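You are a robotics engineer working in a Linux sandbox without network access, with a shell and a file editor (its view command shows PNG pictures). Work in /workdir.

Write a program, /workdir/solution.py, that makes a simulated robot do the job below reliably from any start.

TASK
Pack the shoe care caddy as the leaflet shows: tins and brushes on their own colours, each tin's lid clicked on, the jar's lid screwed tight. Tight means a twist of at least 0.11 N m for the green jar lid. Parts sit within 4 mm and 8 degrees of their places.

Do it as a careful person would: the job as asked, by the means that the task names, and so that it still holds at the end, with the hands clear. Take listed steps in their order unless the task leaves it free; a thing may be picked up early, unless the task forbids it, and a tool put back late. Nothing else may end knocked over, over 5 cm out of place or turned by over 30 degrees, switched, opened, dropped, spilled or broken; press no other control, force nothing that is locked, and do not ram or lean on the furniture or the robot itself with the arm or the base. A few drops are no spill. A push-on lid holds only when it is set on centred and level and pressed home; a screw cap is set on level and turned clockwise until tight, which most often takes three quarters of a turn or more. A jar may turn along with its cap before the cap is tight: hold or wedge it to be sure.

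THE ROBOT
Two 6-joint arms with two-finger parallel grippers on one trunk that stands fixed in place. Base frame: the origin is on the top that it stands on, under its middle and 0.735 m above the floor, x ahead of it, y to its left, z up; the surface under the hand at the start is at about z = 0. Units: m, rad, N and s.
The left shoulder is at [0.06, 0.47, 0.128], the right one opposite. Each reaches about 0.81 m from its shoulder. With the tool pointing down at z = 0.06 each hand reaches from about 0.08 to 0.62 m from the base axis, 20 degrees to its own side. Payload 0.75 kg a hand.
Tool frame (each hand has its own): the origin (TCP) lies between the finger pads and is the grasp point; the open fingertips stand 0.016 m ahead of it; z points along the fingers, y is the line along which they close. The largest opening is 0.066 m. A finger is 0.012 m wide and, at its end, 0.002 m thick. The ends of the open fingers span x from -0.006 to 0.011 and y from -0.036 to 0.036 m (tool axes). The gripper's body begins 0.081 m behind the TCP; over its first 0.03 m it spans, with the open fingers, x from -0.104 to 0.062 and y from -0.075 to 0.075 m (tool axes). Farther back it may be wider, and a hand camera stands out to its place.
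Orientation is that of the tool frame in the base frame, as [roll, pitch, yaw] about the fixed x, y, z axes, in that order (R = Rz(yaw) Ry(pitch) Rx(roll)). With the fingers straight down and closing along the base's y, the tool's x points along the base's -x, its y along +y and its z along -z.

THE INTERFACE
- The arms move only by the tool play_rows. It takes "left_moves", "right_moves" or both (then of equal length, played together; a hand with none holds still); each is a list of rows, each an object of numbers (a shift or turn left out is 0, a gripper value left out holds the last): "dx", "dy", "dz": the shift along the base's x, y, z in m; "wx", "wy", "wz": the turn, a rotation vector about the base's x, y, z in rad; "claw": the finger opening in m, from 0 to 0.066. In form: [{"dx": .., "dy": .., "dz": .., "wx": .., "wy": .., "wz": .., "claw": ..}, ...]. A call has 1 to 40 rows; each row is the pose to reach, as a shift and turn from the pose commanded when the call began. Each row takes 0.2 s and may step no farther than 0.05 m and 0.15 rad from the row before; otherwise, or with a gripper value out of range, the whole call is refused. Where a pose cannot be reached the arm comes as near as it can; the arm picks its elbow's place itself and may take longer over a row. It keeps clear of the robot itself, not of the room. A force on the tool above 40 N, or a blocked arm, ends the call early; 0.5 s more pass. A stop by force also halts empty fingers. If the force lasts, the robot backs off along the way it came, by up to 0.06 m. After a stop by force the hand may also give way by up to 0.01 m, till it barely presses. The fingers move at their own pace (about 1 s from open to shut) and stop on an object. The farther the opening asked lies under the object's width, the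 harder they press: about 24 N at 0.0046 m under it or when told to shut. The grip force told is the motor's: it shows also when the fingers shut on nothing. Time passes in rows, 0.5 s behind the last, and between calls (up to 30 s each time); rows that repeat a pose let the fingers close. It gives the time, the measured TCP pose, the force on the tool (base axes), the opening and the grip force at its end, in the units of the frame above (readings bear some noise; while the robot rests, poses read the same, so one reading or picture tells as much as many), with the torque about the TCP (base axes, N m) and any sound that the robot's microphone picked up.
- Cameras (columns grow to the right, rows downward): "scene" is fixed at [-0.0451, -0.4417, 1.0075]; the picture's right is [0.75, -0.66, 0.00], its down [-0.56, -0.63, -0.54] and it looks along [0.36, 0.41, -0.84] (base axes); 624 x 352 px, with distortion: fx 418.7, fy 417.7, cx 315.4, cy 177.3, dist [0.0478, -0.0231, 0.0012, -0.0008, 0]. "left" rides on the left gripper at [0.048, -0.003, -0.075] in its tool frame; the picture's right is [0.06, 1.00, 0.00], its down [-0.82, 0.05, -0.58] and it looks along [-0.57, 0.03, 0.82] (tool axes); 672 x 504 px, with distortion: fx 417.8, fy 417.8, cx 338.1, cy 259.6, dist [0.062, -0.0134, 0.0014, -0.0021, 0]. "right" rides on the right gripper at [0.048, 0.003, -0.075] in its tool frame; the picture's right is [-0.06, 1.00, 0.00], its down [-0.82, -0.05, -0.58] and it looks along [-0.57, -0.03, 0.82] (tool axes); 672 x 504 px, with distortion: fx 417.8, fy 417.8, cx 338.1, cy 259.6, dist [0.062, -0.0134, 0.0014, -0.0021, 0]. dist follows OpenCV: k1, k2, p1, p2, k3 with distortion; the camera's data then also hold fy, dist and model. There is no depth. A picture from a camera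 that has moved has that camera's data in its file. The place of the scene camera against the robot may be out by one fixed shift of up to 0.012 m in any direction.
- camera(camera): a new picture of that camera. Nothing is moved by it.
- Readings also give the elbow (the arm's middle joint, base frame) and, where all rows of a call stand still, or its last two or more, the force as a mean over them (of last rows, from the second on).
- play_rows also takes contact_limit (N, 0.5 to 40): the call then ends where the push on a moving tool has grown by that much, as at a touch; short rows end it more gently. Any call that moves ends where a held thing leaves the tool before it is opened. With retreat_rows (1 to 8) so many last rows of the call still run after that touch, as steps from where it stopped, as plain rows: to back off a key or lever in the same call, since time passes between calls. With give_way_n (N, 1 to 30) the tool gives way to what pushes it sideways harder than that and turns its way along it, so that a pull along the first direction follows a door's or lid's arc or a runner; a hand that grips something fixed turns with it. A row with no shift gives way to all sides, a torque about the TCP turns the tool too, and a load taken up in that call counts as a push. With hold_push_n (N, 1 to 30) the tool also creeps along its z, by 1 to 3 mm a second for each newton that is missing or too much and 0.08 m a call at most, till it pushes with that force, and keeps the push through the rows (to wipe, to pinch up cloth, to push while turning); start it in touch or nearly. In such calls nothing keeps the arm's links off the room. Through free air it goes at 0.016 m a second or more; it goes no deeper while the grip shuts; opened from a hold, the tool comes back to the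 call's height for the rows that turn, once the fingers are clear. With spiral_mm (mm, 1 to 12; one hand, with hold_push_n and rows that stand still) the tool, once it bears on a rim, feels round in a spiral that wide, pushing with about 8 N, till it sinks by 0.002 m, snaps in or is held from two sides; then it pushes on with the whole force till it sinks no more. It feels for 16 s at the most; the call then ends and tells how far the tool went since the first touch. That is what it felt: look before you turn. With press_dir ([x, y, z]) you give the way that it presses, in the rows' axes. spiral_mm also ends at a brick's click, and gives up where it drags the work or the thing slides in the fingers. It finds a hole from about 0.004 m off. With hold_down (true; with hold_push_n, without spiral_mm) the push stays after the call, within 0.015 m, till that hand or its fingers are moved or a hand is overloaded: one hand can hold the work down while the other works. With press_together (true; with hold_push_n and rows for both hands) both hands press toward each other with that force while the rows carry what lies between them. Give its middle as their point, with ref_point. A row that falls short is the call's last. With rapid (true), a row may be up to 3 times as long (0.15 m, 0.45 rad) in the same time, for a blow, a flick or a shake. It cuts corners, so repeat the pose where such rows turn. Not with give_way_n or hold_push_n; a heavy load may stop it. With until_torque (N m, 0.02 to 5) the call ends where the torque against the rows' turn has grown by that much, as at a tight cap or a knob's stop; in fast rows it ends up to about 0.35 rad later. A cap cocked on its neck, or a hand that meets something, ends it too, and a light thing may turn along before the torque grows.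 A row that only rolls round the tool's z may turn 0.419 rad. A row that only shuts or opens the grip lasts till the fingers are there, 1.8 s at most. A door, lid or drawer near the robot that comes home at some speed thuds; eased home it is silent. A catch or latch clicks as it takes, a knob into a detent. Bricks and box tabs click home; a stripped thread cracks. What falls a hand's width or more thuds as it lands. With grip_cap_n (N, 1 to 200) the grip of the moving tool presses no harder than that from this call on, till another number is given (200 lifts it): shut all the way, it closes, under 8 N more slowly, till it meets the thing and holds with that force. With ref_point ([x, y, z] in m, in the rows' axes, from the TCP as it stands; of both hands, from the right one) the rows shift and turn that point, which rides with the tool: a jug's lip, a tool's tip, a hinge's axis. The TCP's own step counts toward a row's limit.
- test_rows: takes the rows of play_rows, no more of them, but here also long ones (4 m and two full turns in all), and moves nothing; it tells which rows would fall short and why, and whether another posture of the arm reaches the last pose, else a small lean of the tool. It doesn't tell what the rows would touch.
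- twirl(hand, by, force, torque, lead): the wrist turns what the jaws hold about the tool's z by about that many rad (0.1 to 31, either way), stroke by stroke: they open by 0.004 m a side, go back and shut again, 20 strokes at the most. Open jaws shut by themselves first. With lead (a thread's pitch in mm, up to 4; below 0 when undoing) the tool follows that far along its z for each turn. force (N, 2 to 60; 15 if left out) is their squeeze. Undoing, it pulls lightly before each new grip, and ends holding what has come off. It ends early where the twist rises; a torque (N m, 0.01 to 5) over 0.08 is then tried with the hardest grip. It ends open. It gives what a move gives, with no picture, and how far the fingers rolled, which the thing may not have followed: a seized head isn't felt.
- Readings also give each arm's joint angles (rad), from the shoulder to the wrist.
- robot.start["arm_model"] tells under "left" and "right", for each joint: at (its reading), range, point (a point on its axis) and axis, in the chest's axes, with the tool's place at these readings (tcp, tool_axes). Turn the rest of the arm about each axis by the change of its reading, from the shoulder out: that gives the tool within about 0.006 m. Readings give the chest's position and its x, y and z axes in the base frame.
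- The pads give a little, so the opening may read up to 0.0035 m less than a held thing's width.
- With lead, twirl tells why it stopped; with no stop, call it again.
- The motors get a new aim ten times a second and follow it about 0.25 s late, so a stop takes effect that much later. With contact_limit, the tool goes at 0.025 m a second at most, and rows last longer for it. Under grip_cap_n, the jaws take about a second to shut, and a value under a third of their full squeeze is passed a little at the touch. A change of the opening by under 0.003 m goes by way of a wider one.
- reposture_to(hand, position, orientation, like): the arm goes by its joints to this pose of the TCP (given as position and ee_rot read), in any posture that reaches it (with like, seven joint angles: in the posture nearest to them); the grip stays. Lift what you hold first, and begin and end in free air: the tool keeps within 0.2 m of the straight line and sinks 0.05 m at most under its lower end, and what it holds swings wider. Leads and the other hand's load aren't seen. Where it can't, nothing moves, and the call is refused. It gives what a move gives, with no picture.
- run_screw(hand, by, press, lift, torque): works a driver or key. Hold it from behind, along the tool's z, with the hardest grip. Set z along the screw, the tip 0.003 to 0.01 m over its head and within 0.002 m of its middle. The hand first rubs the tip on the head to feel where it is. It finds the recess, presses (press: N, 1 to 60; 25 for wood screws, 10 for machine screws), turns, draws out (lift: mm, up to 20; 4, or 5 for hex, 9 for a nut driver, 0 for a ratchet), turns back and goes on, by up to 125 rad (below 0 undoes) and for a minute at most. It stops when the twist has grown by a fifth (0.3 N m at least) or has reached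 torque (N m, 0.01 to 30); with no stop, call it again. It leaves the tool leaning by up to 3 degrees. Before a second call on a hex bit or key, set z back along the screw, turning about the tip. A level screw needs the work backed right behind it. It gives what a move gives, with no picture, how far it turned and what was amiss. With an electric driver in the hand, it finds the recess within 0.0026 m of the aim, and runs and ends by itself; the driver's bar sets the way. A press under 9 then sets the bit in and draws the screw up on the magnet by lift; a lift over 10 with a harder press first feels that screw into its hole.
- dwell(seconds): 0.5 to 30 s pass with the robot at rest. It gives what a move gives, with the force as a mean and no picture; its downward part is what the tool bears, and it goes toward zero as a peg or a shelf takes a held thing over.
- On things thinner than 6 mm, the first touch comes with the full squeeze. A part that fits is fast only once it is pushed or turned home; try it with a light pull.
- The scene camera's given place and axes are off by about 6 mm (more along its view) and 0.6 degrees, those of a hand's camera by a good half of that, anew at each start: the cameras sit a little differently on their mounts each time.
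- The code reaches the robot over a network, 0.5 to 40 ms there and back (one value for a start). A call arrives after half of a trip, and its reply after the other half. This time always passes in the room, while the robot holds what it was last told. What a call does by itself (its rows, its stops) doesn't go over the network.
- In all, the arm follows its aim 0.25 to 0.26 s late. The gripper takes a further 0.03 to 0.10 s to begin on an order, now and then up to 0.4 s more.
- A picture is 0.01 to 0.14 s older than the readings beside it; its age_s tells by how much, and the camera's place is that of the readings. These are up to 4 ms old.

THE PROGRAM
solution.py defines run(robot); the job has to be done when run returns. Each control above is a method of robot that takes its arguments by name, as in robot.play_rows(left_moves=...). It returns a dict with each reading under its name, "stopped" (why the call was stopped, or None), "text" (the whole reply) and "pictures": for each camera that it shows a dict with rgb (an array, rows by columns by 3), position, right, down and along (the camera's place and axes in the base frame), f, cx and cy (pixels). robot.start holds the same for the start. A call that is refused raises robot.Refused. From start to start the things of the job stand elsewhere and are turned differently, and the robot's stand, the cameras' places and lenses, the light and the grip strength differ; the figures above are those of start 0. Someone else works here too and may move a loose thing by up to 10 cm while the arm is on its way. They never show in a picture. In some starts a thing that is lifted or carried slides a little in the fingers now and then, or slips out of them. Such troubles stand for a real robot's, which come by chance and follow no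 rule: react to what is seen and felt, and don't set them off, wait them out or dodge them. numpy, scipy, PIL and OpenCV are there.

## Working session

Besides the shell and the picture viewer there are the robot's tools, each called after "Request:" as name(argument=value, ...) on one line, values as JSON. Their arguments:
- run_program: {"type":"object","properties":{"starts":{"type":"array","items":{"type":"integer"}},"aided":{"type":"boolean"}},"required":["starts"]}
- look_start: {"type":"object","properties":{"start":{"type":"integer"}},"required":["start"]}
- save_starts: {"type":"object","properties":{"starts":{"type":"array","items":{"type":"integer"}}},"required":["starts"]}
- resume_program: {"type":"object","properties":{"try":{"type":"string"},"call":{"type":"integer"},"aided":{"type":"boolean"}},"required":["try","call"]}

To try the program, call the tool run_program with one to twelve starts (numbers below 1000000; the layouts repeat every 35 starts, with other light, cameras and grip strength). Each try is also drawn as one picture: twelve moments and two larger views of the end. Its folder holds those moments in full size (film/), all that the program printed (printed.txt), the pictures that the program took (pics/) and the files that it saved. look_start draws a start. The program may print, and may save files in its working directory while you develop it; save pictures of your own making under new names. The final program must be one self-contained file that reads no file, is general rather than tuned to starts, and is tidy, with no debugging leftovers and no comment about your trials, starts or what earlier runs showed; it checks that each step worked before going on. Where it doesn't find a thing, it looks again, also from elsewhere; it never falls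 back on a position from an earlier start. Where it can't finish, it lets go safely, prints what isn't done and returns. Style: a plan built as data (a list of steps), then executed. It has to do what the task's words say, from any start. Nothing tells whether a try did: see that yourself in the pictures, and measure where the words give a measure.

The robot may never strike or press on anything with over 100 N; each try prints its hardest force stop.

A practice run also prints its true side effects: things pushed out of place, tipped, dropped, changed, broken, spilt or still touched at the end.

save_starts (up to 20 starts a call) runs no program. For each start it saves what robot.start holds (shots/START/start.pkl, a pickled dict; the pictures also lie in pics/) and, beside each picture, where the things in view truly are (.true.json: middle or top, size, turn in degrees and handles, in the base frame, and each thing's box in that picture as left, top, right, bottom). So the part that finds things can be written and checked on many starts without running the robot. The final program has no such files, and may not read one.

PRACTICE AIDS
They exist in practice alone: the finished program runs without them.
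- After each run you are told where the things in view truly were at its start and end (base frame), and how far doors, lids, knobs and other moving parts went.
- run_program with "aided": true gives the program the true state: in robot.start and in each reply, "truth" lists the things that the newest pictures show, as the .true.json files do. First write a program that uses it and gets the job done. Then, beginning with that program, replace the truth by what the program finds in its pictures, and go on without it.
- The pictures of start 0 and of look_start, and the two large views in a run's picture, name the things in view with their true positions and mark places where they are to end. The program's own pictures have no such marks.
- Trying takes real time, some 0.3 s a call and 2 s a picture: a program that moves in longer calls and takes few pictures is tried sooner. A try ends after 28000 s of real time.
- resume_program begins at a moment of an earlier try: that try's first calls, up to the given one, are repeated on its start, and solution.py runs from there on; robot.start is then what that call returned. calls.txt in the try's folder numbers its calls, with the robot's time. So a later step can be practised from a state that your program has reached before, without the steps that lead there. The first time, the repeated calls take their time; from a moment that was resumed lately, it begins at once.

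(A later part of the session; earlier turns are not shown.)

```bash
cd /workdir && cat src/c00_paints.py src/c0_shapes.py src/d_models.py
```

```text
# ---------------------------------------------------------------- paints

GLINT = (205, 200, 190)

# Colour, scatter of its brightness, depth of its shadows, gloss and scatter of its hue.
PAINTS = {
    'any': ((185, 172, 148), 0.15, 0.45, 0.02, 0.08),
    'table': ((216, 203, 173), 0.08, 0.1, 0.008, 0.015),
    'mat': ((138, 149, 148), 0.06, 0.1, 0.001, 0.015),
    'wood': ((163, 112, 71), 0.08, 0.14, 0.003, 0.015),
    'hole': ((58, 35, 16), 0.27, 0.13, 0.001, 0.02),
    'red': ((162, 62, 50), 0.1, 0.15, 0.012, 0.035),
    'blue': ((65, 88, 125), 0.1, 0.17, 0.02, 0.025),
    'yellow': ((212, 165, 52), 0.1, 0.12, 0.015, 0.03),
    'black': ((82, 77, 67), 0.3, 0.1, 0.01, 0.015),
    'cream': ((206, 189, 151), 0.06, 0.08, 0.008, 0.015),
    'red wax': ((112, 66, 53), 0.08, 0.04, 0.006, 0.02),
    'blue wax': ((75, 72, 75), 0.08, 0.04, 0.006, 0.02),
    'yellow wax': ((187, 125, 62), 0.08, 0.04, 0.008, 0.02),
    'white': ((218, 206, 177), 0.1, 0.25, 0.008, 0.028),
    'green': ((72, 102, 70), 0.1, 0.12, 0.005, 0.035),
    'label': ((70, 88, 64), 0.22, 0.08, 0.05, 0.02),
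    'teal': ((48, 108, 97), 0.3, 0.06, 0.004, 0.025),
    'purple': ((92, 60, 104), 0.3, 0.14, 0.012, 0.035),
    'grey': ((208, 194, 164), 0.1, 0.35, 0.005, 0.018),
    'beech': ((195, 149, 91), 0.08, 0.14, 0.004, 0.027),
    'bristle': ((88, 76, 62), 0.15, 0.1, 0.008, 0.015),
    'orange': ((188, 100, 50), 0.09, 0.08, 0.015, 0.035),
    'soot': ((28, 26, 21), 0.35, 0.15, 0.001, 0.02),
    'tufts': ((190, 177, 140), 0.06, 0.15, 0.004, 0.02),
    'tan': ((100, 86, 58), 0.4, 0.15, 0.004, 0.025),
}
# ---------------------------------------------------------------- shapes

BEVELS = unit(np.delete(np.mgrid[-1:2, -1:2, -1:2].reshape(3, -1).T, 13, 0))


def slab(z, length, width, corner=0.0, x=0.0, y=0.0):
    """Corners of a level rectangle, rounded by corner. All sizes of shapes are given in mm."""
    steps = int(min(10, np.ceil(2.5 * np.sqrt(corner))))
    angles = (np.arange(4)[:, None] + np.linspace(0, 1, steps + 1)) * np.pi / 2
    hubs = np.array([[1, 1], [-1, 1], [-1, -1], [1, -1]]) * (np.array([length, width]) / 2 - corner)
    rim = (hubs[:, None] + corner * np.stack([np.cos(angles), np.sin(angles)], -1)).reshape(-1, 2)
    return np.c_[rim + [x, y], np.full(len(rim), z)]


def disc(z, diameter, x=0.0, y=0.0):
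    return slab(z, diameter, diameter, diameter / 2, x, y)


def edge_rows(start, end, normals, spacing):
    """Rows of: a point on an edge, its direction, the normals of its two faces, its share of the length."""
    count = int(size(end - start) / spacing) + 1
    rest = np.r_[unit(end - start), np.ravel(normals), size(end - start) / count]
    return [np.r_[start + (end - start) * (i + 0.5) / count, rest] for i in range(count)]


class Part:
    """A convex body of one paint. A mark is paint only: it neither hides nor blocks."""

    def __init__(self, paint, *corners, mark=False):
        self.paint, self.mark = list(PAINTS).index(paint), mark
        self.hull = ConvexHull(np.unique(np.vstack(corners).round(4), axis=0) * MM)
        self.corners = self.hull.points[self.hull.vertices]
        self.planes = np.unique(self.hull.equations.round(6), axis=0)
        self.walls = np.unique(np.vstack([self.planes, np.c_[BEVELS, -(self.corners @ BEVELS.T).max(0)].round(6)]), axis=0)

    def height(self, points):
        """How far points lie outside."""
        return (points @ self.walls[:, :3].T + self.walls[:, 3]).max(-1)

    def hides(self, points, eye, margin):
        near = points @ self.planes[:, :3].T + self.planes[:, 3] - margin
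        far = self.planes[:, :3] @ eye + self.planes[:, 3] - margin
        cross = near / np.where(np.abs(near - far) < 1e-12, 1e-12, near - far)
        enter, leave = np.where(near > 0, cross, 0).max(1), np.where(far > 0, cross, 1).min(1)
        return (enter < leave) & ~((near > 0) & (far > 0)).any(1)

    def edges(self, spacing):
        rows, hull = [], self.hull
        for face, (ends, others) in enumerate(zip(hull.simplices, hull.neighbors)):
            for skip, other in enumerate(others):
                normals = hull.equations[[face, other], :3]
                if other > face and normals[0] @ normals[1] < 0.9999:
                    rows += edge_rows(*hull.points[np.delete(ends, skip)], normals, spacing)
        return np.array(rows)

    def skin(self, spacing):
        """Points spread evenly over the faces, and their normals."""
        corners = self.hull.points[self.hull.simplices]
        areas = np.cumsum(size(np.cross(corners[:, 1] - corners[:, 0], corners[:, 2] - corners[:, 0]))) / 2
        order = np.arange(int(areas[-1] / spacing ** 2) + 1) + 0.5
        faces = np.searchsorted(areas, order / len(order) * areas[-1])
        out, across = np.sqrt(order * 0.7549 % 1), order * 0.5698 % 1
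        shares = np.stack([1 - out, out * across, out * (1 - across)], 1)
        return np.einsum('nk,nkd->nd', shares, corners[faces]), self.hull.equations[faces, :3]


def mark(paint, outline, inward=-Z):
    """A patch of paint with this outline, on a face that has the body on its inward side."""
    return Part(paint, outline - 0.05 * inward, outline + 0.5 * inward, mark=True)


class Shape:
    """A union of parts, with the edges and the skin by which pictures are matched.

    If of its top and bottom one is patterned and the other plain, `pattern` gives the half sides of a patch on them (mm)
    and which is the patterned one (1 for the top, -1 for the bottom).
    """

    def __init__(self, *parts, spacing=3 * MM, pattern=None):
        self.parts, self.spacing, self.pattern = parts, spacing, pattern
        self.solids = [part for part in parts if not part.mark]
        self.corners = np.vstack([part.corners for part in self.solids])
        self.low, self.high = self.corners.min(0), self.corners.max(0)
        self.middle, self.reach = (self.low + self.high) / 2, size(self.high - self.low) / 2
        edges, skin = [], []
        for part in parts:
            rows, (points, normals) = part.edges(spacing), part.skin(1.5 * spacing)
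            edges.append(rows[self.height(rows[:, :3]) > -0.1 * MM])
            bare = np.min([other.height(points + 0.02 * MM * normals) for other in parts], 0) > 0
            skin.append(np.c_[points, normals, np.full(len(points), part.paint)][bare])
        self.edges, skin = np.vstack(edges), np.vstack(skin)
        self.skin, self.normals, self.paints = skin[:, :3], skin[:, 3:6], skin[:, 6].astype(int)

    def height(self, points):
        return np.min([part.height(points) for part in self.solids], 0)

    def hides(self, points, eye, margin=-0.15 * MM):
        """Which points this shape hides from the eye; all are given in its own frame."""
        rays, hidden = unit(points - eye), np.zeros(len(points), bool)
        close = size(np.cross(rays, self.middle - eye)) < self.reach + margin
        for part in self.solids if close.any() else ():
            hidden[close] |= part.hides(points[close], eye, margin)
        return hidden

    def outline(self, eye):
        """The contours and creases that the eye sees, as edge rows that end with 1 for a contour."""
        rows = self.edges
        first, second = (((eye - rows[:, :3]) * rows[:, i:i + 3]).sum(1) > 0 for i in (6, 9))
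        sharp = (rows[:, 6:9] * rows[:, 9:12]).sum(1) < 0.5
        rows = np.c_[rows, first != second][(first != second) | (first & sharp)]
        return rows[~self.hides(rows[:, :3], eye)]


def shell(paint, thickness, rings):
    """A thin body whose edges curl toward y. Each ring gives its height, its half width and its curl."""
    angles = np.radians([0, 25, 48, 70, 90, 110, 132, 155, 180, 205, 228, 250, 270, 290, 312, 335])
    grid = np.array([np.c_[half * np.cos(angles), thickness / 2 * (np.sin(angles) - 1) + curl * np.cos(angles) ** 2,
                           np.full(16, z)] for z, half, curl in rings])
    shape = Shape(*(Part(paint, *grid[ring:ring + 2, np.r_[side:side + 3, -side - 2:1 - side]])
                    for ring in range(len(rings) - 1) for side in (0, 2, 4, 6)))
    grid, after = grid * MM, np.roll(grid, -1, 1) * MM
    faces = np.vstack([[[-Z] * 16], unit(np.cross(after[1:] - grid[:-1], grid[1:] - after[:-1])), [[Z] * 16]])
    rows = []
    for ring, side in np.ndindex(grid.shape[:2]):
        rows += edge_rows(grid[ring, side], after[ring, side], faces[ring:ring + 2, side], shape.spacing)
        if ring:
            rows += edge_rows(*grid[ring - 1:ring + 1, side], faces[ring, [side - 1, side]], shape.spacing)
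    shape.edges = np.array(rows)
    return shape
# ---------------------------------------------------------------- what stands on the table

MAT_TOP = 8 * MM

MAT = Part('mat', slab(0, 319.3, 879.3, x=9), slab(8, 319.3, 879.3, x=9))
CADDY = Shape(
    MAT, Part('wood', slab(5, 194, 320), slab(31, 194, 320)),
    Part('wood', slab(25, 44, 320, x=75), slab(54, 44, 320, x=75)),
    mark('red', disc(31, 51.5, -59, 115)), mark('blue', disc(31, 51.5, -59, 40)),
    mark('yellow', disc(31, 51.5, -59, -35)), mark('wood', slab(31, 45.6, 45.6, 0, -59, -115)),
    mark('black', slab(31, 36.2, 114.4, 0, 11, 78)), mark('cream', slab(31, 36.2, 114.4, 0, 11, -78)),
    mark('hole', disc(54, 27.4, 75, -126)), mark('hole', slab(54, 21.4, 41.4, 0, 75, -60)),
    mark('hole', slab(54, 7.4, 24.8, 0, 75, 8)), mark('hole', disc(54, 14.2, 75, 70)),
    mark('hole', disc(54, 14.2, 75, 128)), spacing=7 * MM)
BARE_CADDY = Shape(*CADDY.parts[1:], spacing=4 * MM)
BARE_CADDY.edges = BARE_CADDY.edges[BARE_CADDY.edges[:, 2] > MAT_TOP + MM]

TABLE = Shape(Part('table', slab(-30, 802, 1205, x=-9, y=2.5), slab(0, 802, 1205, x=-9, y=2.5)), spacing=0.1)
WALLS = Shape(Part('table', slab(0, 1200, 200, y=705), slab(900, 1200, 200, y=705)),
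              Part('table', slab(0, 200, 1600, x=492), slab(900, 200, 1600, x=492)), spacing=0.2)
LEAFLET = Shape(Part('any', slab(0, 194, 422, x=284), slab(266, 8, 422, x=284)), spacing=0.05)
FOG = Shape(Part('any', slab(-200, 700, 1200, x=40), slab(0, 700, 1200, x=40)), spacing=0.2)
HAZE = Shape(Part('any', disc(-200, 320), disc(0, 320)), spacing=0.2)
POLE = Shape(Part('any', disc(0, 84), disc(650, 84), disc(650, 84, x=-200)), spacing=0.1)
PEDESTAL = Shape(Part('any', *(slab(z, *sides) for z in (0, 25) for sides in ((204, 90), (90, 204)))),
                 Part('any', disc(0, 150), disc(100, 150)), spacing=0.1)


# ---------------------------------------------------------------- the loose things

PAD = np.array([3.0, 0.0, 10.0]) * MM
LENS = np.array([48.0, 0.0, -75.0]) * MM
ROUND = 24
SPARE = 3.5  # the cost of a pinch that is kept for things that lie awkwardly
STANDOFF, TAKING, LEAVING = 0.045, 0.008, 0.004
UPRIGHT, OVERTURNED, ON_SIDE = np.eye(3), about(X, np.pi), about(X, np.pi / 2)
ON_EDGE = about(Y, np.pi / 2)


def gape(width, room):
    """How far the fingers open round a width."""
    return np.minimum(width + 2 * room, WIDE)


def foot_in_view(shape, tool):
    """The share of a held thing's lowest edge that the hand camera sees, and not end on."""
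    foot, eye = shape.edges[shape.edges[:, 2] < 1.6 * MM, :3], carry(tool, LENS[None])[0]
    rays = carry(inverse(tool), foot) - LENS
    shown = np.abs(np.arctan2(-rays[:, 0], rays[:, 2]) - 34 * DEG) < 27 * DEG
    return (shown & ~shape.hides(foot, eye) & (size(unit(eye - foot)[:, :2]) > 5 * DEG)).mean()


def hand_fits(shape, tool, width):
    """Whether the hand can shut on a thing at this pose, and back off it with the fingers a little open."""
    def room(opening, backs):
        hand = hand_balls(opening)
        return (shape.height(carry(tool @ pose(-np.outer(backs, Z)), hand[:, :3])) - hand[:, 3]).min()

    return room(width + 2 * MM, [0]) > -0.6 * MM and room(gape(width, LEAVING), np.arange(5 * MM, STANDOFF, 5 * MM)) > 2 * MM


def flipped(axis, height):
    """Half a turn about an axis through a point so many mm up a thing."""
    return shifted(pose(axes=about(axis, np.pi)) @ pose(-height * MM * Z), height * MM * Z)


class Kind:
    """A sort of thing: its shape, how many turns about its z leave it the same, how it can lie and be held.

    A pinch is a point in it (x, y and z, each one value or several), the axis along which the fingers close, the
    width there (mm) and a cost. A grip that hides its foot from the hand camera costs `unseen` more, at least.
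    Let go at a tilt of `topples`, it tips onto its foot. Turned by `flip`, it looks much the same.
    """

    def __init__(self, shape, turns, rests, pinches, topples=(), flip=None, pad=PAD, unseen=0.0):
        self.shape, self.turns, self.rests, self.topples, self.flip = shape, turns, np.array(rests), topples, flip
        self.twins = pose(axes=about(Z, np.arange(turns) * 2 * np.pi / turns))
        self.lows = (self.rests[:, None] @ axes_of(self.twins))[:, :, 2].reshape(-1, 3)
        grips = []
        for *values, closing, width, cost in pinches:
            ahead, sides = -Y if closing[2] else -Z, (closing, -closing)[:1 + (turns % 2 or closing is Z)]
            points = np.reshape(np.meshgrid(*values), (3, -1)).T * MM
            for point, side, pitch in product(points, sides, np.arange(-180, 180, 15) * DEG):
                axes = about(side, pitch) @ np.stack([np.cross(side, ahead), side, ahead], 1)
                tool = pose(point - axes @ pad, axes)
                outward = axes[:, 2] @ unit(point - shape.middle)
                if (outward < 0.1 or cost >= SPARE) and hand_fits(shape, tool, width * MM):
                    blind = (foot_in_view(shape, tool) < 0.1) * max((point[2] / 0.05) ** 2, unseen)
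                    grips.append((tool, width * MM, cost + blind, cost < SPARE))
        self.grips, self.widths, self.costs, self.usual = map(np.array, zip(*grips))


def tin(colour):
    shape = Shape(Part(colour, disc(0, 50), disc(22, 50)), mark(colour + ' wax', disc(22, 46.5)))
    return Kind(shape, ROUND, [UPRIGHT, OVERTURNED, ON_SIDE],
                [(0, 0, 18.5, Y, 50, 0), (0, 0, 4, Y, 50, 1), (0, 0, 11, Y, 50, SPARE), (0, 14, 11, Z, 22, SPARE)],
                flip=flipped(X, 11))


def tin_lid(colour):
    shape = Shape(Part(colour, disc(0, 53.6), disc(9, 53.6), disc(10, 52)),
                  mark(colour, disc(10, 46.5)), mark(colour, disc(10, 43.5)), mark(colour, disc(0, 50.6), Z), pattern=(12, 12, 1))
    return Kind(shape, ROUND, [UPRIGHT, OVERTURNED, ON_SIDE],
                [(0, 0, 8.7, Y, 53.6, 0), (0, 0, 10.5, Y, 53.6, 0.6), (0, 0, (-0.5, 1.3, 5), Y, 53.6, SPARE)],
                flip=flipped(X, 5))


def brush(back, bristles, tips):
    levels = [(18.4, 4), (19.6, 1.2), (22.5, 0.1), (28, 0.1), (31, 0.85), (33.2, 2.9), (34, 5.6)]
    shape = Shape(Part(back, *(slab(z, 120 - 2 * inset, 40 - 2 * inset, 6.6 - inset) for z, inset in levels)),
                  Part(bristles, slab(0, 111, 32.8), slab(19, 111, 32.8)), mark(tips, slab(0, 111, 32.8), Z),
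                  spacing=4 * MM, pattern=(45, 10, -1))
    return Kind(shape, 2, [UPRIGHT, OVERTURNED, ON_SIDE],
                [(0, 0, 27, Y, 40, 0), (0, 0, 10, Y, 33, 1), (0, 12, 17, Z, 34, 1), ((-36, 36), 0, 27, Y, 40, SPARE),
                 ((-36, 0, 36), 0, 4, Y, 33, SPARE), ((-36, 36), 12, 17, Z, 34, SPARE)],
                [about(X, 28 * DEG), about(Y, 40 * DEG), about(Y, 52 * DEG)], flipped(X, 17))


LABEL = np.array([[22, y, z] for y in (-17, 17) for z in (12.7, 32.7)])
JAR_SIDES = [(0, 0, 26, Y, 44, 0), (0, 0, 12, Y, 44, 1), ((-12, 0, 12), 0, (4, 32), Y, 44, SPARE)]
JAR = Kind(Shape(Part('white', *(slab(z, 44 - 2 * inset, 44 - 2 * inset, 4 - inset)
                                 for z, inset in ((0, 3.3), (1, 1), (3.5, 0), (34.5, 0), (36.7, 1), (37.7, 3.2)))),
                 Part('white', disc(30, 34), disc(48.2, 34), disc(49, 32.4)),
                 *(mark('label', LABEL @ about(Z, k * np.pi / 2).T, about(Z, k * np.pi / 2) @ -X) for k in range(4))),
           4, [UPRIGHT, OVERTURNED, ON_SIDE],
           JAR_SIDES + [(0, 0, 47, about(Z, k * np.pi / 8) @ Y, 34, 0.6) for k in range(4)], flip=flipped(X, 22.7))
CLOSED_JAR = Kind(Shape(*JAR.shape.parts, Part('green', disc(38, 41), disc(52, 41))), 4, JAR.rests, JAR_SIDES)
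JAR_LID = Kind(Shape(Part('green', disc(0, 41), disc(14, 41)), mark('green', disc(0, 35), Z), pattern=(12, 12, -1)),
               ROUND, [UPRIGHT, OVERTURNED, ON_SIDE], [(0, 0, 10, Y, 41, 0), (0, 0, (3, 7), Y, 41, SPARE)],
               flip=flipped(X, 7), pad=PAD * Z, unseen=1.0)
STICK = Kind(Shape(Part('teal', disc(0, 26), disc(51, 26)), Part('white', disc(51, 26), disc(76, 26), disc(78, 22.8))),
             ROUND, [UPRIGHT, ON_SIDE], [(0, 0, 58, Y, 26, 0), (0, 0, (10, 36, 70), Y, 26, SPARE)])
ERASER = Kind(Shape(Part('grey', *(slab(z, 40 - 2 * inset, 20 - 2 * inset, 2 - inset)
                                   for z, inset in ((0, 1.4), (0.6, 0.4), (2, 0), (56, 0), (57.4, 0.4), (58, 1.4)))),
                    Part('purple', slab(16, 40.4, 20.4, 1.5), slab(52, 40.4, 20.4, 1.5))),
              2, [UPRIGHT, ON_SIDE, ON_EDGE],
              [(0, 0, 46, Y, 20, 0), (0, 0, 46, X, 40, 0.1), ((-11, 11), 0, (9, 29, 49), Y, 20, SPARE),
               (0, (-6, 6), (9, 29, 49), X, 40, SPARE), (0, 6, 29, Z, 58, SPARE + 1)], flip=flipped(X, 34))
DAUBER = Kind(Shape(Part('beech', disc(0, 12), disc(0.6, 13), disc(71, 13)),
                    Part('beech', disc(70.2, 12.7), disc(78, 23), disc(85, 23)),
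                    Part('bristle', disc(85, 20.2), disc(102.2, 26), disc(104, 8))),
              ROUND, [UPRIGHT, about(X, 86.4 * DEG)],
              [(0, 0, 52.5, Y, 13, 0), (0, 0, 97, Y, 25, 0.1), (0, 0, (10, 31), Y, 13, SPARE), (0, 0, 81.5, Y, 23, SPARE)])
HORN = Kind(shell('orange', 3, [(0, 11.3, 1), (40, 11.6, 1.2), (54.5, 13, 2.2), (72, 16.5, 3.9), (85, 19, 5.5),
                                (105.4, 19, 5.3), (116.2, 13.8, 2.7), (120, 7, 0.5)]),
            1, [UPRIGHT, about(X, 89 * DEG), about(X, -87.3 * DEG)],
            [(0, 0, 100, Y, 6, 0), (0, 2, 92, X, 38, 2), (0, 7.5, 92, X, 38, 2.5), (0, -7.5, 52, X, 25.5, 3),
             (0, 0, (12, 32), X, 23, SPARE), (0, -1, 12, Y, 4, SPARE)], flip=flipped(Z, 0))
BLOCK = Kind(Shape(Part('beech', slab(0, 45, 165), slab(30, 45, 165)), mark('hole', disc(30, 14.3, y=55)),
                   mark('hole', disc(30, 14.3)), mark('hole', slab(30, 7.4, 24.8, y=-55)), spacing=5 * MM),
             1, [UPRIGHT], [(0, 0, 25, X, 45, 0)])


class Thing:
    """A loose thing: where it is, if known, and where it belongs: in a pocket with this rim, or on another thing.

    Its guises are the kinds as which it may be found: its own and, once that may be so, with its lid on.
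    """

    def __init__(self, name, kind, place=(0, 0, 0), rim=0, turn=0, lean=0, under=None):
        self.name, self.kind, self.guises, self.lean, self.under = name, kind, [kind], lean * DEG, under
        self.place, self.depth = pose(np.array(place) * MM, about(Z, turn * DEG)), (rim - place[2]) * MM
        self.frame, self.last_seen, self.packed, self.fast = None, None, False, False

    @property
    def shape(self):
        return self.kind.shape

    @property
    def home(self):
        if self.under is None or not self.under.packed or self.under.frame is None:
            return self.place
        return shifted(self.place, (at(self.under.frame) - at(self.place)).clip(-MM, MM) * [1, 1, 0])

    @property
    def entry(self):
        """The pose in which it is let go: at home, or leaning away from the rack to leave the hand room."""
        return nudge(self.home, [0, 0, self.shape.high[1] * np.sin(self.lean), 0, -self.lean, 0])

    @property
    def rides(self):
        """Whether this lid sits on its tin or jar, wherever that stands."""
        seat = self.under.frame @ inverse(self.under.place) @ self.place
        return self.frame is not None and size(at(self.frame) - at(seat)) < 0.012

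    def lose(self):
        """Gives up its pose; it is to be looked for there first."""
        if self.frame is not None:
            self.last_seen = self.frame
        self.frame, self.packed, self.fast = None, False, False


def parts_list():
    jar = Thing('jar', JAR, (-59, -115, 22), 31)
    things = [Thing('block', BLOCK),
              Thing('first dauber', DAUBER, (75, 128, 22), 54), Thing('second dauber', DAUBER, (75, 70, 22), 54),
              Thing('horn', HORN, (75, 8, 22), 54, 90), Thing('eraser', ERASER, (75, -60, 22), 54, 90),
              Thing('stick', STICK, (75, -126, 22), 54),
              Thing('black brush', brush('black', 'soot', 'black'), (11, 78, 22), 31, 90, 8),
              Thing('beige brush', brush('beech', 'tan', 'tufts'), (11, -78, 22), 31, 90, 3),
              jar, Thing('jar lid', JAR_LID, (-59, -115, 64.5), 71, under=jar)]
    for colour, y in (('red', 115), ('blue', 40), ('yellow', -35)):
        things.append(Thing(colour + ' tin', tin(colour), (-59, y, 22), 31))
        things.append(Thing(colour + ' lid', tin_lid(colour), (-59, y, 37.5), 44, under=things[-1]))
    return things
```

```bash
cd /workdir && cat src/e_vision.py src/f_find.py
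```

```text
# ---------------------------------------------------------------- pictures

SWELL = 0.5


def spread(shift, turn):
    """Covariance of a pose that is in doubt by these amounts."""
    return np.diag(np.r_[np.broadcast_to(shift, 3), np.broadcast_to(turn, 3)] ** 2.0)


def picture_pose(picture):
    axes = np.array([picture['right'], picture['down'], picture['along']]).T
    return pose(picture['position'], spin(unspin(axes)))


class View:
    """A picture without lens distortion, the pose of its camera and the pixels that the hand leaves free."""

    def __init__(self, picture, eye):
        self.focus = np.array([picture['f'], picture.get('fy', picture['f'])])
        self.centre = np.array([picture['cx'], picture['cy']])
        self.size = np.array(picture['rgb'].shape[1::-1])
        lens = np.vstack([np.c_[np.diag(self.focus), self.centre], Z])
        maps = cv2.initUndistortRectifyMap(lens, np.array(picture.get('dist', [0] * 5), float), None, lens,
                                           tuple(self.size), cv2.CV_32FC1)
        self.rgb = cv2.remap(picture['rgb'], *maps, cv2.INTER_CUBIC, borderMode=cv2.BORDER_REPLICATE)
        self.free = np.all([(part > 3) & (part < end - 4) for part, end in zip(maps, self.size)], 0)
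        self.eye = eye

    def silhouette(self, points):
        return cv2.convexHull(np.rint(np.clip(self.project(points)[0], -9000, 9000)).astype(np.int32))

    def block(self, bodies):
        """Takes convex bodies, given by their corners, out of the free pixels."""
        mask = np.zeros(self.free.shape, np.uint8)
        for corners in bodies:
            cv2.fillConvexPoly(mask, self.silhouette(corners), 1)
        self.free &= cv2.dilate(mask, np.ones((15, 15), np.uint8)) == 0

    def first_gain(self):
        """The factors that make the lighter pixels look like the table."""
        pixels = self.rgb[self.free][::7].astype(float)
        low, high = np.percentile(pixels.sum(1), [82, 95])
        return 0.96 * np.array(PAINTS['table'][0]) / np.median(pixels[(pixels.sum(1) >= low) & (pixels.sum(1) <= high)], 0)

    def read_colours(self, gain):
        """Sorts the pixels, four at a time, by colour; until told better, bare table is expected everywhere."""
        self.colours = cv2.resize(self.rgb, None, fx=0.5, fy=0.5, interpolation=cv2.INTER_AREA)
        self.cells, self.usable = colour_cells(self.colours * np.float32(gain)), self.free[::2, ::2]
        self.ground = LOG_GROUNDS[0][self.cells]
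        self.depth = np.full(self.cells.shape, np.inf, np.float32)

    def layer(self, shape, frame):
        """The paint and the depth that a shape would show in each colour cell."""
        paints, depths = np.zeros(self.cells.shape, int), np.full(self.cells.shape, np.inf, np.float32)
        for part in shape.parts:
            pixels, depth = self.project(carry(frame, part.corners))
            low, high = (pixels.min(0), pixels.max(0) + 2) if depth.min() > 5 * MM else (0 * self.size, self.size)
            (left, top), (right, bottom) = (np.clip([low, high], 0, self.size) / 2).astype(int)
            if depth.max() < 0.02 or left == right or top == bottom:
                continue
            box, normals = np.s_[top:bottom, left:right], part.planes[:, :3] @ axes_of(frame).T
            heights = part.planes[:, 3] + normals @ (at(self.eye) - at(frame))
            rays = self.rays(2 * np.mgrid[left:right, top:bottom].T + 0.5).reshape(-1, 3)
            rates = np.float32(normals / -heights[:, None]) @ np.float32(rays.T)
            enter, leave = rates[heights > 0].min(0, initial=1e3), rates[heights < 0].max(0, initial=1e-3)
            hits = np.where(enter > leave, 1 / np.maximum(enter, 1e-3), np.inf).reshape(bottom - top, -1)
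            paints[box][hits < depths[box]] = part.paint
            depths[box] = np.minimum(depths[box], hits)
        return paints, depths

    def expect(self, shape, frame):
        """Enters a shape into what the picture is expected to show."""
        paints, depths = self.layer(shape, frame)
        front = depths < self.depth
        self.depth[front], self.ground[front] = depths[front], LOG_GROUNDS[paints[front], self.cells[front]]
        return paints, front

    def furnish(self, bodies, searching):
        """Enters the furniture. In a search, the table may also have any colour that is common on it, as from a sheen."""
        table = np.zeros(self.cells.shape, bool)
        for shape, frame in bodies:
            table[self.expect(shape, frame)[1]] = shape is TABLE
        if searching:
            common = colour_chances(self.cells[table & self.usable], self.usable.sum())
            self.ground[table] = np.log(np.exp(self.ground[table]) + 0.7 * common[self.cells[table]])

    def project(self, points):
        local = (points - at(self.eye)) @ axes_of(self.eye)
        return local[..., :2] / np.maximum(local[..., 2:], 5 * MM) * self.focus + self.centre, local[..., 2]

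    def rays(self, pixels):
        flat = (pixels - self.centre) / self.focus
        return np.concatenate([flat, np.ones_like(flat[..., :1])], -1) @ axes_of(self.eye).T

    def shows(self, points):
        pixels, depth = self.project(points)
        cells = np.clip(np.rint(pixels), 0, self.size - 1).astype(int)
        inside = ((pixels > 3) & (pixels < self.size - 4)).all(-1) & (depth > 0.02)
        return inside & self.free[cells[..., 1], cells[..., 0]]

    def contour(self, shape, frame, others=()):
        """Visible edge points of a shape: places, pixels, normals in the picture, pixel lengths, signs of outward."""
        rows = shape.outline(carry(inverse(frame), at(self.eye)[None])[0])
        points = carry(frame, rows[:, :3])
        keep = self.shows(points)
        for other, place in others:
            back = inverse(place)
            keep[keep] = ~other.hides(carry(back, points[keep]), carry(back, at(self.eye)[None])[0], 0.3 * MM)
        points, rows = points[keep], rows[keep]
        pixels = self.project(points)[0]
        step, out = (self.project(points + way @ axes_of(frame).T * 1e-4)[0] - pixels
                     for way in (rows[:, 3:6], rows[:, 6:9] + rows[:, 9:12]))
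        normals = unit(step[:, ::-1] * [1, -1])
        return points, pixels, normals, size(step) * rows[:, 12] / 1e-4, rows[:, 13] * np.sign((normals * out).sum(1))

    def nearest_edges(self, pixels, normals, reach):
        """How far along its normal each pixel finds an edge; nan where there is none."""
        steps = np.arange(-reach - 1.5, reach + 1.6, 0.5)
        spots = (pixels[:, None] + normals[:, None] * steps[:, None]).astype(np.float32)
        profile = sum(cv2.remap(self.rgb, spots + side * np.float32(normals[:, None, ::-1] * [1, -1]), None,
                                cv2.INTER_LINEAR).astype(np.float32) for side in (-1, 0, 1)) / 3
        profile = cv2.GaussianBlur(profile, (7, 1), 1.2)
        slope, steps = size(profile[:, 4:] - profile[:, :-4]) / 2, steps[3:-3]
        before, here, after = slope[:, :-2], slope[:, 1:-1], slope[:, 2:]
        peaks = (here > before) & (here >= after) & (here > 3)
        merit = peaks * np.minimum(here, 14) * np.exp(-1.6 * (steps / reach) ** 2)
        pick = np.arange(len(pixels)), merit.argmax(1)
        fine = 0.25 * (before - after)[pick] / np.minimum((before - 2 * here + after)[pick], -1e-6)
        return np.where(merit[pick] > 0, steps[pick[1]] + fine, np.nan)

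    def slopes(self, points, normals, pivot):
        """How many pixels edge points move along their normals under a twist about the pivot."""
        local = (points - at(self.eye)) @ axes_of(self.eye)
        flat = normals * self.focus / local[:, 2:]
        push = np.c_[flat, -(flat * local[:, :2]).sum(1) / local[:, 2]] @ axes_of(self.eye).T
        return np.c_[push, np.cross(points - pivot, push)]


def turned(frame, twist, pivot):
    return shifted(pose(axes=spin(twist[..., 3:])) @ shifted(frame, -pivot), pivot + twist[..., :3])


def fit_edges(views, shape, frame, doubt, others=(), pivot=None, reaches=(5, 3, 2, 2)):
    """Moves a shape until its edges lie on those of the pictures, as far as doubt allows.

    Light on its rims may make a thing look a little fatter or slimmer; that is fitted as a seventh unknown.
    Returns the pose, what the pictures alone know of it (an information matrix), the share of edges found and their length.
    """
    pivot = carry(frame, shape.middle[None])[0] if pivot is None else pivot
    prior, total, known = block_diag(np.linalg.inv(doubt), SWELL ** -2), np.zeros(7), np.zeros((7, 7))
    share = length = 0.0
    for reach in reaches:
        rows = []
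        for view in views:
            points, pixels, normals, lengths, outward = view.contour(shape, turned(frame, total[:6], pivot), others)
            if len(points) > 7:
                rows.append(np.c_[view.nearest_edges(pixels, normals, reach) - total[6] * outward, lengths,
                                  view.slopes(points, normals, pivot + total[:3]), outward])
        if not rows:
            break
        rows, step = np.vstack(rows), np.zeros(7)
        found, gaps, lengths, slopes = np.isfinite(rows[:, 0]), np.nan_to_num(rows[:, 0]), rows[:, 1], rows[:, 2:]
        for scale in reach * np.array([0.6, 0.3, 0.2]):
            weights = found * np.minimum(lengths / 8, 1) / (scale ** 2 + (gaps - slopes @ step) ** 2)
            known = slopes.T @ (slopes * weights[:, None]) / 3
            step = np.linalg.solve(known + prior, slopes.T @ (weights * gaps) / 3 - prior @ total)
        total = total + step
        length = lengths @ (found & (np.abs(gaps - slopes @ step) < 1))
        share = length / lengths.sum()
    return turned(frame, total[:6], pivot), known[:6, :6], share, length


# ---------------------------------------------------------------- colours

CELLS = (14, 32, 32)


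def colour_cells(rgb):
    """Index of each colour in a table over lightness and two hues."""
    logs = np.log(np.minimum(rgb, 260) + np.float32(12))
    hues = np.arcsinh((logs[..., ::2] - logs[..., 1:2]) / 0.15) * 5.5 + 16
    light = np.clip((logs.mean(-1) - 2.9) * 5, 0, 13).astype(np.int32)
    hues = np.clip(hues, 0, 31).astype(np.int32)
    return (light * 32 + hues[..., 0]) * 32 + hues[..., 1]


def colour_chances(cells, total):
    counts = np.bincount(cells.ravel(), minlength=np.prod(CELLS)).reshape(CELLS)
    return gaussian_filter(counts / total, 0.6, mode='nearest').ravel().astype(np.float32)


def paint_chances(colour, light, shade, gloss, tint, count=40000):
    """How a paint may look, in light and shadow and with white glints on it."""
    dice = np.random.default_rng(0)
    dim = dice.normal(0, light, (count, 1)) - shade * dice.exponential(1, (count, 1)) ** 1.5
    lit = (colour * np.exp(dim + dice.normal(0, tint, (count, 3)))) ** 2.2
    glint = gloss * dice.exponential(1, (count, 1)) ** 3 * np.array(GLINT) ** 2.2
    return colour_chances(colour_cells(np.abs((lit + glint) ** (1 / 2.2) + dice.normal(0, 1.5, (count, 3)))), count)


CHANCES = np.array([paint_chances(*paint) for paint in PAINTS.values()])
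LOG_CHANCES = np.log(CHANCES + 0.03 * CHANCES[0] + 1e-5)
PALE = np.isin(list(PAINTS), ('white', 'grey'))  # paints that look much like the table
TELLING = np.where(PALE, 0.2, 1.0)
WORST_ODDS = np.where(PALE[:, None] & (CHANCES > 1e-3), -0.3, -2).astype(np.float32)
LOG_GROUNDS = np.log(CHANCES + 0.05 * CHANCES[0] + 0.3 * CHANCES[3:].mean(0) + 1e-5)
LOG_GROUNDS[0] = LOG_GROUNDS[[list(PAINTS).index(name) for name in ('any', 'table', 'white', 'black', 'soot')]].max(0)


def paint_odds(paints, cells, ground):
    """How much better paints explain colours than what else is expected there."""
    return np.clip(LOG_CHANCES[paints, cells] - ground, WORST_ODDS[paints, cells], 3)


def colour_match(view, shape, frames, count=160):
    """For each pose: by how much the cells it covers favour the shape over what else is expected, and their number."""
    pick = slice(0, None, len(shape.skin) // count + 1)
    local = (inverse(view.eye) @ frames).astype(np.float32)
    x, y, z = np.tensordot(local[:, :3], np.float32(np.c_[shape.skin[pick], np.ones(len(shape.skin))[pick]].T), 1) \
        .swapaxes(0, 1)
    depth = np.maximum(z, 0.01)
    facing = at(inverse(local)) @ shape.normals[pick].T - (shape.skin * shape.normals)[pick].sum(1)
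    column, row = ((side / depth * np.float32(view.focus[i] / 2) + np.float32(view.centre[i] / 2 + 0.25))
                   .clip(0, view.size[i] // 2 - 1).astype(np.int32) for i, side in enumerate((x, y)))
    index = row * view.cells.shape[1] + column
    odds = paint_odds(shape.paints[pick], view.cells.take(index), view.ground.take(index))
    shown = view.usable.take(index) & (depth < view.depth.take(index) + 6 * MM) & (facing > 0)
    areas = shown * facing / depth ** 3 * (TELLING[shape.paints[pick]] * pick.step
                                           * (0.75 * shape.spacing * view.focus[0]) ** 2)
    return np.array([(odds * areas).sum(1), areas.sum(1)])


def colour_odds(view, shape, frame):
    """Like colour_match for one pose, but exact."""
    paints, depths = view.layer(shape, frame)
    front = (depths < view.depth) & view.usable
    weights = TELLING[paints[front]]
    return np.array([paint_odds(paints[front], view.cells[front], view.ground[front]) @ weights, weights.sum()])


def contrast(view, grid):
    """How patterned a flat patch looks, given as a grid of points 1 mm apart; None if too little of it shows."""
    points = grid.reshape(-1, 3)
    (pixels, depth), shown = view.project(points), view.shows(points)
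    column, row = (pixels[shown] / 2).astype(int).T
    shown[shown] = depth[shown] < view.depth[row, column] + 3 * MM
    if shown.mean() < 0.5:
        return None
    grey = cv2.GaussianBlur(cv2.cvtColor(view.rgb, cv2.COLOR_RGB2GRAY).astype(np.float32), (0, 0), max(0.5, 0.17 / depth.mean()))
    light = np.log(cv2.remap(grey, np.float32(pixels).reshape(len(grid), -1, 2), None, cv2.INTER_LINEAR) + 25)
    return np.percentile(np.abs(light - cv2.GaussianBlur(light, (0, 0), 2.5)).ravel()[shown], 75)


def pattern_merit(views, shape, frame):
    """Above 0 if a thing's pattern shows on the face where it should; below 0 if the thing seems to be the wrong way up."""
    length, width, patterned = shape.pattern
    for side in np.sign(frame[2, 2]) * np.array([1, -1]):
        grid = carry(frame, np.mgrid[-length:length + 1, -width:width + 1, :1].T[0] * MM + (side > 0) * shape.high[2] * Z)
        values = [contrast(view, grid) for view in views if unit(at(view.eye) - grid.mean((0, 1))) @ frame[:3, 2] * side > 0.6]
        values = [value for value in values if value is not None]
        if values and not 0.02 < np.median(values) < 0.03:
            busy = np.median(values) >= 0.03
            return 0.2 * busy if busy == (side == patterned) else -0.5
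    return 0.0


def climb(merit, frame, doubt, pivot, rounds=8, count=300):
    """The pose of most merit within the doubt: draws poses, and narrows down on the best ones."""
    dice, mean, cloud = np.random.default_rng(0), np.zeros(6), doubt
    prior, best = np.linalg.inv(doubt), (-np.inf, frame)
    for _ in range(rounds):
        twists = np.vstack([mean, mean + dice.normal(size=(count, 6)) @ np.linalg.cholesky(cloud).T])
        frames = turned(frame, twists, pivot)
        merits = np.where(((twists @ prior) * twists).sum(1) < 30, merit(frames), -np.inf)
        order = np.argsort(-merits)[:count // 10]
        best = max(best, (merits[order[0]], frames[order[0]]), key=lambda entry: entry[0])
        steps = twists[order] - mean
        mean, cloud = mean + steps.mean(0), 0.8 * steps.T @ steps / len(steps) + 0.15 * cloud
    return best
# ---------------------------------------------------------------- finding things

LEVEL = spread([3 * MM, 3 * MM, 0.2 * MM], [0.003, 0.003, 0.1])
JITTER = spread(MM, 0.003)  # by how much the views of a search may disagree
CLOSE = (14, 10, 7, 5, 3, 2)


def floor_at(points, bodies=()):
    """Height of the table, the mat, the caddy or the top of one of these bodies under points."""
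    floor = np.zeros(points.shape[:-1])
    for part in CADDY.solids:
        low, high = part.corners.min(0), part.corners.max(0)
        floor = np.maximum(floor, high[2] * ((points > low) & (points < high))[..., :2].all(-1))
    for shape, frame in bodies:
        corners = carry(frame, shape.corners)
        low, high = corners.min(0), corners.max(0)
        over = ((points > low) & (points < high))[..., :2].all(-1) & (high[2] > floor) & (high[2] < 0.07)
        over[over] = shape.height(carry(inverse(frame), points[over] * [1, 1, 0] + (high[2] - 4 * MM) * Z)) < 0
        floor[over] = high[2]
    return floor


def guesses(views, kind, bodies, count=2500):
    """Poses in which a thing would rest on the floor and put one of its paints on a pixel that asks for it."""
    dice, shape = np.random.default_rng(len(views)), kind.shape
    paints = np.unique(shape.paints)
    wants = np.array([[(cv2.blur(np.clip(LOG_CHANCES[paint, view.cells] - view.ground, -3, 3), (3, 3)) - 1).clip(0)
                       * view.usable * (view.depth < 0.6) for paint in paints] for view in views])
    if not wants.any():
        return np.zeros((0, 4, 4))
    sums = np.cumsum(wants / (wants.sum((0, 2, 3), keepdims=True) + 100), dtype=float)
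    seen, paint, row, column = np.unravel_index(np.searchsorted(sums, dice.random(count) * sums[-1]), wants.shape)
    axes = about(Z, dice.random(count) * 2 * np.pi) @ dice.choice(kind.rests, count)
    spots, rays = np.zeros((2, count, 3))
    for index, one in enumerate(paints):
        spots[paint == index] = dice.choice(shape.skin[shape.paints == one], (paint == index).sum())
    for index, view in enumerate(views):
        rays[seen == index] = view.rays(2.0 * np.c_[column, row][seen == index])
    spots, eyes = np.einsum('nij,nj->ni', axes, spots), np.array([at(view.eye) for view in views])[seen]
    heights, floor = spots[:, 2] - (axes[:, 2] @ shape.corners.T).min(1), MAT_TOP
    perched = dice.random(count) < 0.25 * bool(bodies)
    floor = np.where(perched, 0.04, floor)
    for _ in range(3):
        places = eyes + rays * ((floor + heights - eyes[:, 2]) / np.minimum(rays[:, 2], -0.05))[:, None] - spots
        floor = np.where(perched, *(floor_at(places + axes @ shape.middle, some) for some in (bodies, ())))
    return pose(places, axes)[(np.abs(places[:, :2]) < [0.39, 0.6]).all(1)]


def facing(views, shape, frame, most=6):
    """The views that show a thing best."""
    points = carry(frame, shape.skin[::len(shape.skin) // 20])
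    worth = np.array([view.shows(points).mean() / size(at(view.eye) - at(frame)) for view in views])
    return [views[index] for index in np.argsort(-worth)[:most] if worth[index] > 0.5]


def laid_flat(kind, frame):
    """The nearest pose in which a thing rests level on the floor."""
    ups = kind.lows @ axes_of(frame).T
    up = ups[ups[:, 2].argmax()]
    if kind.turns == ROUND:
        rests = kind.rests[:, 2, 2]
        level = rests[np.abs(rests - frame[2, 2]).argmin()]
        up = unit(Z - frame[2, 2] * frame[:3, 2]) * np.sqrt(1 - level ** 2) + level * frame[:3, 2]
    middle = carry(frame, kind.shape.middle[None])[0]
    flat = turned(frame, np.r_[0, 0, 0, np.cross(up, Z)], middle)
    return shifted(flat, (floor_at(middle) - carry(flat, kind.shape.corners)[:, 2].min()) * Z)


def tipped(shape, frame, bodies):
    """The pose that a thing takes when it tips off an edge under it; None if it would stay level."""
    tilts = np.multiply.outer(np.arange(0, 26) * DEG, [X, Y, -X, -Y]).reshape(-1, 3)
    frames = turned(frame, np.c_[0 * tilts, tilts], carry(frame, shape.middle[None])[0])
    points = carry(frames, shape.edges[:, :3])
    rises = (floor_at(points, bodies) - points[..., 2]).max(1)
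    best = (rises - 3 * MM * size(tilts)).argmin()
    return shifted(frames[best], rises[best] * Z) if size(tilts[best]) > 2.5 * DEG else None


class Sighting:
    """A pose fitted to the edges in pictures, and how well edges and colours bear it out."""

    def __init__(self, views, shape, frame, doubt, others, reaches=(7, 5, 3, 2, 2), pivot=None):
        self.views = views
        self.frame, _, self.share, self.length = fit_edges(views, shape, frame, doubt, others, pivot, reaches)
        odds, cells = np.array([colour_odds(view, shape, self.frame) for view in views]).T
        self.cells, self.odds = cells.sum(), odds.sum() / (cells.sum() + 30)
        if len(views) > 2 and self.share > 0.25:
            shares = [fit_edges([view], shape, self.frame, JITTER, others, pivot, (4, 2))[2] for view in views]
            self.share = np.average(shares, weights=np.sqrt(cells + 1))
        self.pattern = pattern_merit(views, shape, self.frame) if shape.pattern else 0.0
        self.merit = self.share + 0.2 * min(self.odds, 5 * self.share) + self.pattern


def sight(views, kind, frame, others, spot=0.01, turn=0.4):
    """Fits a thing by its colours and then by its edges: level, tipped off an edge or, failing that, anyhow."""
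    def fitted(frame, shift, tilt, turn):
        frame = climb(lambda frames: sum(colour_match(view, shape, frames, 150)[0] for view in views),
                      frame, spread(shift, [tilt, tilt, turn]), carry(frame, shape.middle[None])[0], 7, 120)[1]
        return Sighting(views, shape, frame, spread(np.minimum(shift, 3 * MM), [tilt, tilt, 0.1]), others)

    shape = kind.shape
    tries = [fitted(frame, [spot, spot, 1e-4], 1e-3, turn)]
    frame = tipped(shape, tries[0].frame, others[2:])
    if frame is not None:
        tries.append(fitted(frame, [3 * MM, 3 * MM, MM], 0.03, 0.1))
    best = max(tries, key=lambda sighting: sighting.merit)
    if best.share < 0.75:
        tries.append(fitted(best.frame, [4 * MM] * 3, 0.12, 0.15))
        tries[-1].merit -= 0.1
        tries.append(Sighting(views, shape, laid_flat(kind, tries[-1].frame), LEVEL, others))
    return max(tries, key=lambda sighting: sighting.merit)


def oddness(shape, frame):
    """What speaks against an attitude: things mostly stand upright, and seldom on their heads."""
    return 0.1 * (frame[2, 2] < 0.9) + 0.1 * (frame[2, 2] < -0.5 and not shape.pattern)


def sightings(views, kind, others, count):
    """The likeliest few places and ways for a thing to lie."""
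    def rate(frames):
        odds, cells = sum(colour_match(view, shape, frames, 60) for view in views)
        return odds / (cells + 5e4 * shape.reach ** 2)

    def apart(frames, frame):
        ends = np.outer([0, max(shape.high[2], 0.03)], Z)
        return size(carry(frames, ends) - carry(frame, ends)).max(-1) > 0.02

    shape, dice, seeds = kind.shape, np.random.default_rng(1), []
    if not views:
        return []
    frames = guesses(views, kind, others[2:])
    for other, place in others:
        frames = frames[other.height(carry(inverse(place) @ frames, shape.middle[None])[:, 0]) > 0]
    merits = rate(frames) if len(frames) else np.zeros(1)
    while len(seeds) < 5 * count and merits.max() != 0 and np.isfinite(merits).any():
        seeds.append(frames[merits.argmax()])
        merits[~apart(frames, seeds[-1])] = -np.inf
    if not seeds:
        return []
    seeds = np.array(seeds)
    for reach in (1, 0.6, 0.3):
        twists = dice.normal(size=(len(seeds), 40, 6)) * [0.008, 0.008, 0, 0, 0, 0.4] * reach
        twists[:, 0] = 0
        frames = turned(seeds[:, None], twists, carry(seeds, shape.middle[None]))
        merits = rate(frames.reshape(-1, 4, 4)).reshape(len(seeds), -1)
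        seeds, merits = frames[np.arange(len(seeds)), merits.argmax(1)], merits.max(1)
    found = []
    while sum(1 if sighting.share > 0.2 else 0.3 for sighting in found) < count and merits.max() > 0.1:
        frame = seeds[merits.argmax()]
        merits[~apart(seeds, frame)] = 0
        best = facing(views, shape, frame)
        if best:
            found.append(sight(best, kind, frame, others, 0.005, 0.2))
    if found and kind.flip is not None:
        best = max(found, key=lambda sighting: sighting.merit - sighting.pattern)
        found.append(sight(best.views, kind, best.frame @ kind.flip, others, 0.003, 0.1))
    for sighting in found:
        sighting.merit -= oddness(shape, sighting.frame)
    for twist in dice.normal(size=(10, 6)) * [0.005, 0.005, 0, 0, 0, 0.15] if found else ():
        best = max(found, key=lambda sighting: sighting.merit)
        if 0.3 < best.share < 0.8:
            frame = turned(laid_flat(kind, best.frame), twist, carry(best.frame, shape.middle[None])[0])
            again = Sighting(best.views, shape, frame, LEVEL, others)
            again.merit -= oddness(shape, frame)
            if again.merit > best.merit:
                found.append(again)
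    return found


def sightings_near(views, shape, frame, others):
    """Fits of a thing in any attitude near a pose, such as askew in a pocket."""
    views, found = facing(views, shape, frame), []
    for reach in (0.1, 0.5, 1) if views else ():
        best = climb(lambda frames: sum(colour_match(view, shape, frames, 200)[0] for view in views), frame,
                     spread(0.015 * reach, 0.35 * reach), carry(frame, shape.middle[None])[0], 12, 200)[1]
        found.append(Sighting(views, shape, best, spread(3 * MM, 0.06), others))
        found[-1].merit -= 0.1
    return found


def follow_up(views, shape, frame, doubt, wide, others, pivot):
    """Fits a thing in close views near where it was; if that leaves doubt, also turned, by its colours or slid lengthwise."""
    def better(start):
        again = Sighting(views, shape, start, doubt, others, CLOSE, pivot)
        turn, was = (size(twist_between(frame, each.frame)[3:]) for each in (again, seen))
        clearly = again.merit > seen.merit + 0.05 + 0.25 * max(turn - was, 0)
        return again if clearly and again.length > 0.85 * seen.length else seen

    seen = Sighting(views, shape, frame, doubt, others, CLOSE, pivot)
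    variances, axes = np.linalg.eigh(wide[3:, 3:])
    for turn in np.array([0.5, -0.5, 1, -1, 1.5, -1.5]) * np.sqrt(variances[-1]):
        if seen.share < 0.68:
            seen = better(turned(frame, np.r_[0, 0, 0, turn * axes[:, -1]], pivot))
    if seen.share < 0.75:
        seen = better(climb(lambda frames: sum(colour_match(view, shape, frames, 500)[0] for view in views),
                            frame, wide, pivot, 10)[1])
    if seen.share < 0.92:
        slides = pose(np.outer(np.arange(-7, 8) * 0.1 * shape.reach, np.eye(3)[(shape.high - shape.low).argmax()]))
        seen = better(max(seen.frame @ slides, key=lambda frame: sum(colour_odds(view, shape, frame)[0] for view in views)))
    return seen


def matched_gain(views):
    """The factors that bring one camera's colours of table, mat and caddy to those of their paints."""
    samples = {'table': [], 'mat': [], 'wood': []}
    for view in views:
        view.depth[:] = np.inf
        shown = np.zeros(view.cells.shape, int)
        for shape in (TABLE, LEAFLET, CADDY):
            paints, front = view.expect(shape, np.eye(4))
            shown[front] = paints[front]
        for name, colours in samples.items():
            colours.append(view.colours[(shown == list(PAINTS).index(name)) & view.usable & (view.depth < 0.55)][::7])
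    return np.exp(np.mean([np.log(0.935 * np.array(PAINTS[name][0]) / np.median(np.vstack(colours), 0))
                           for name, colours in samples.items()], 0))
```

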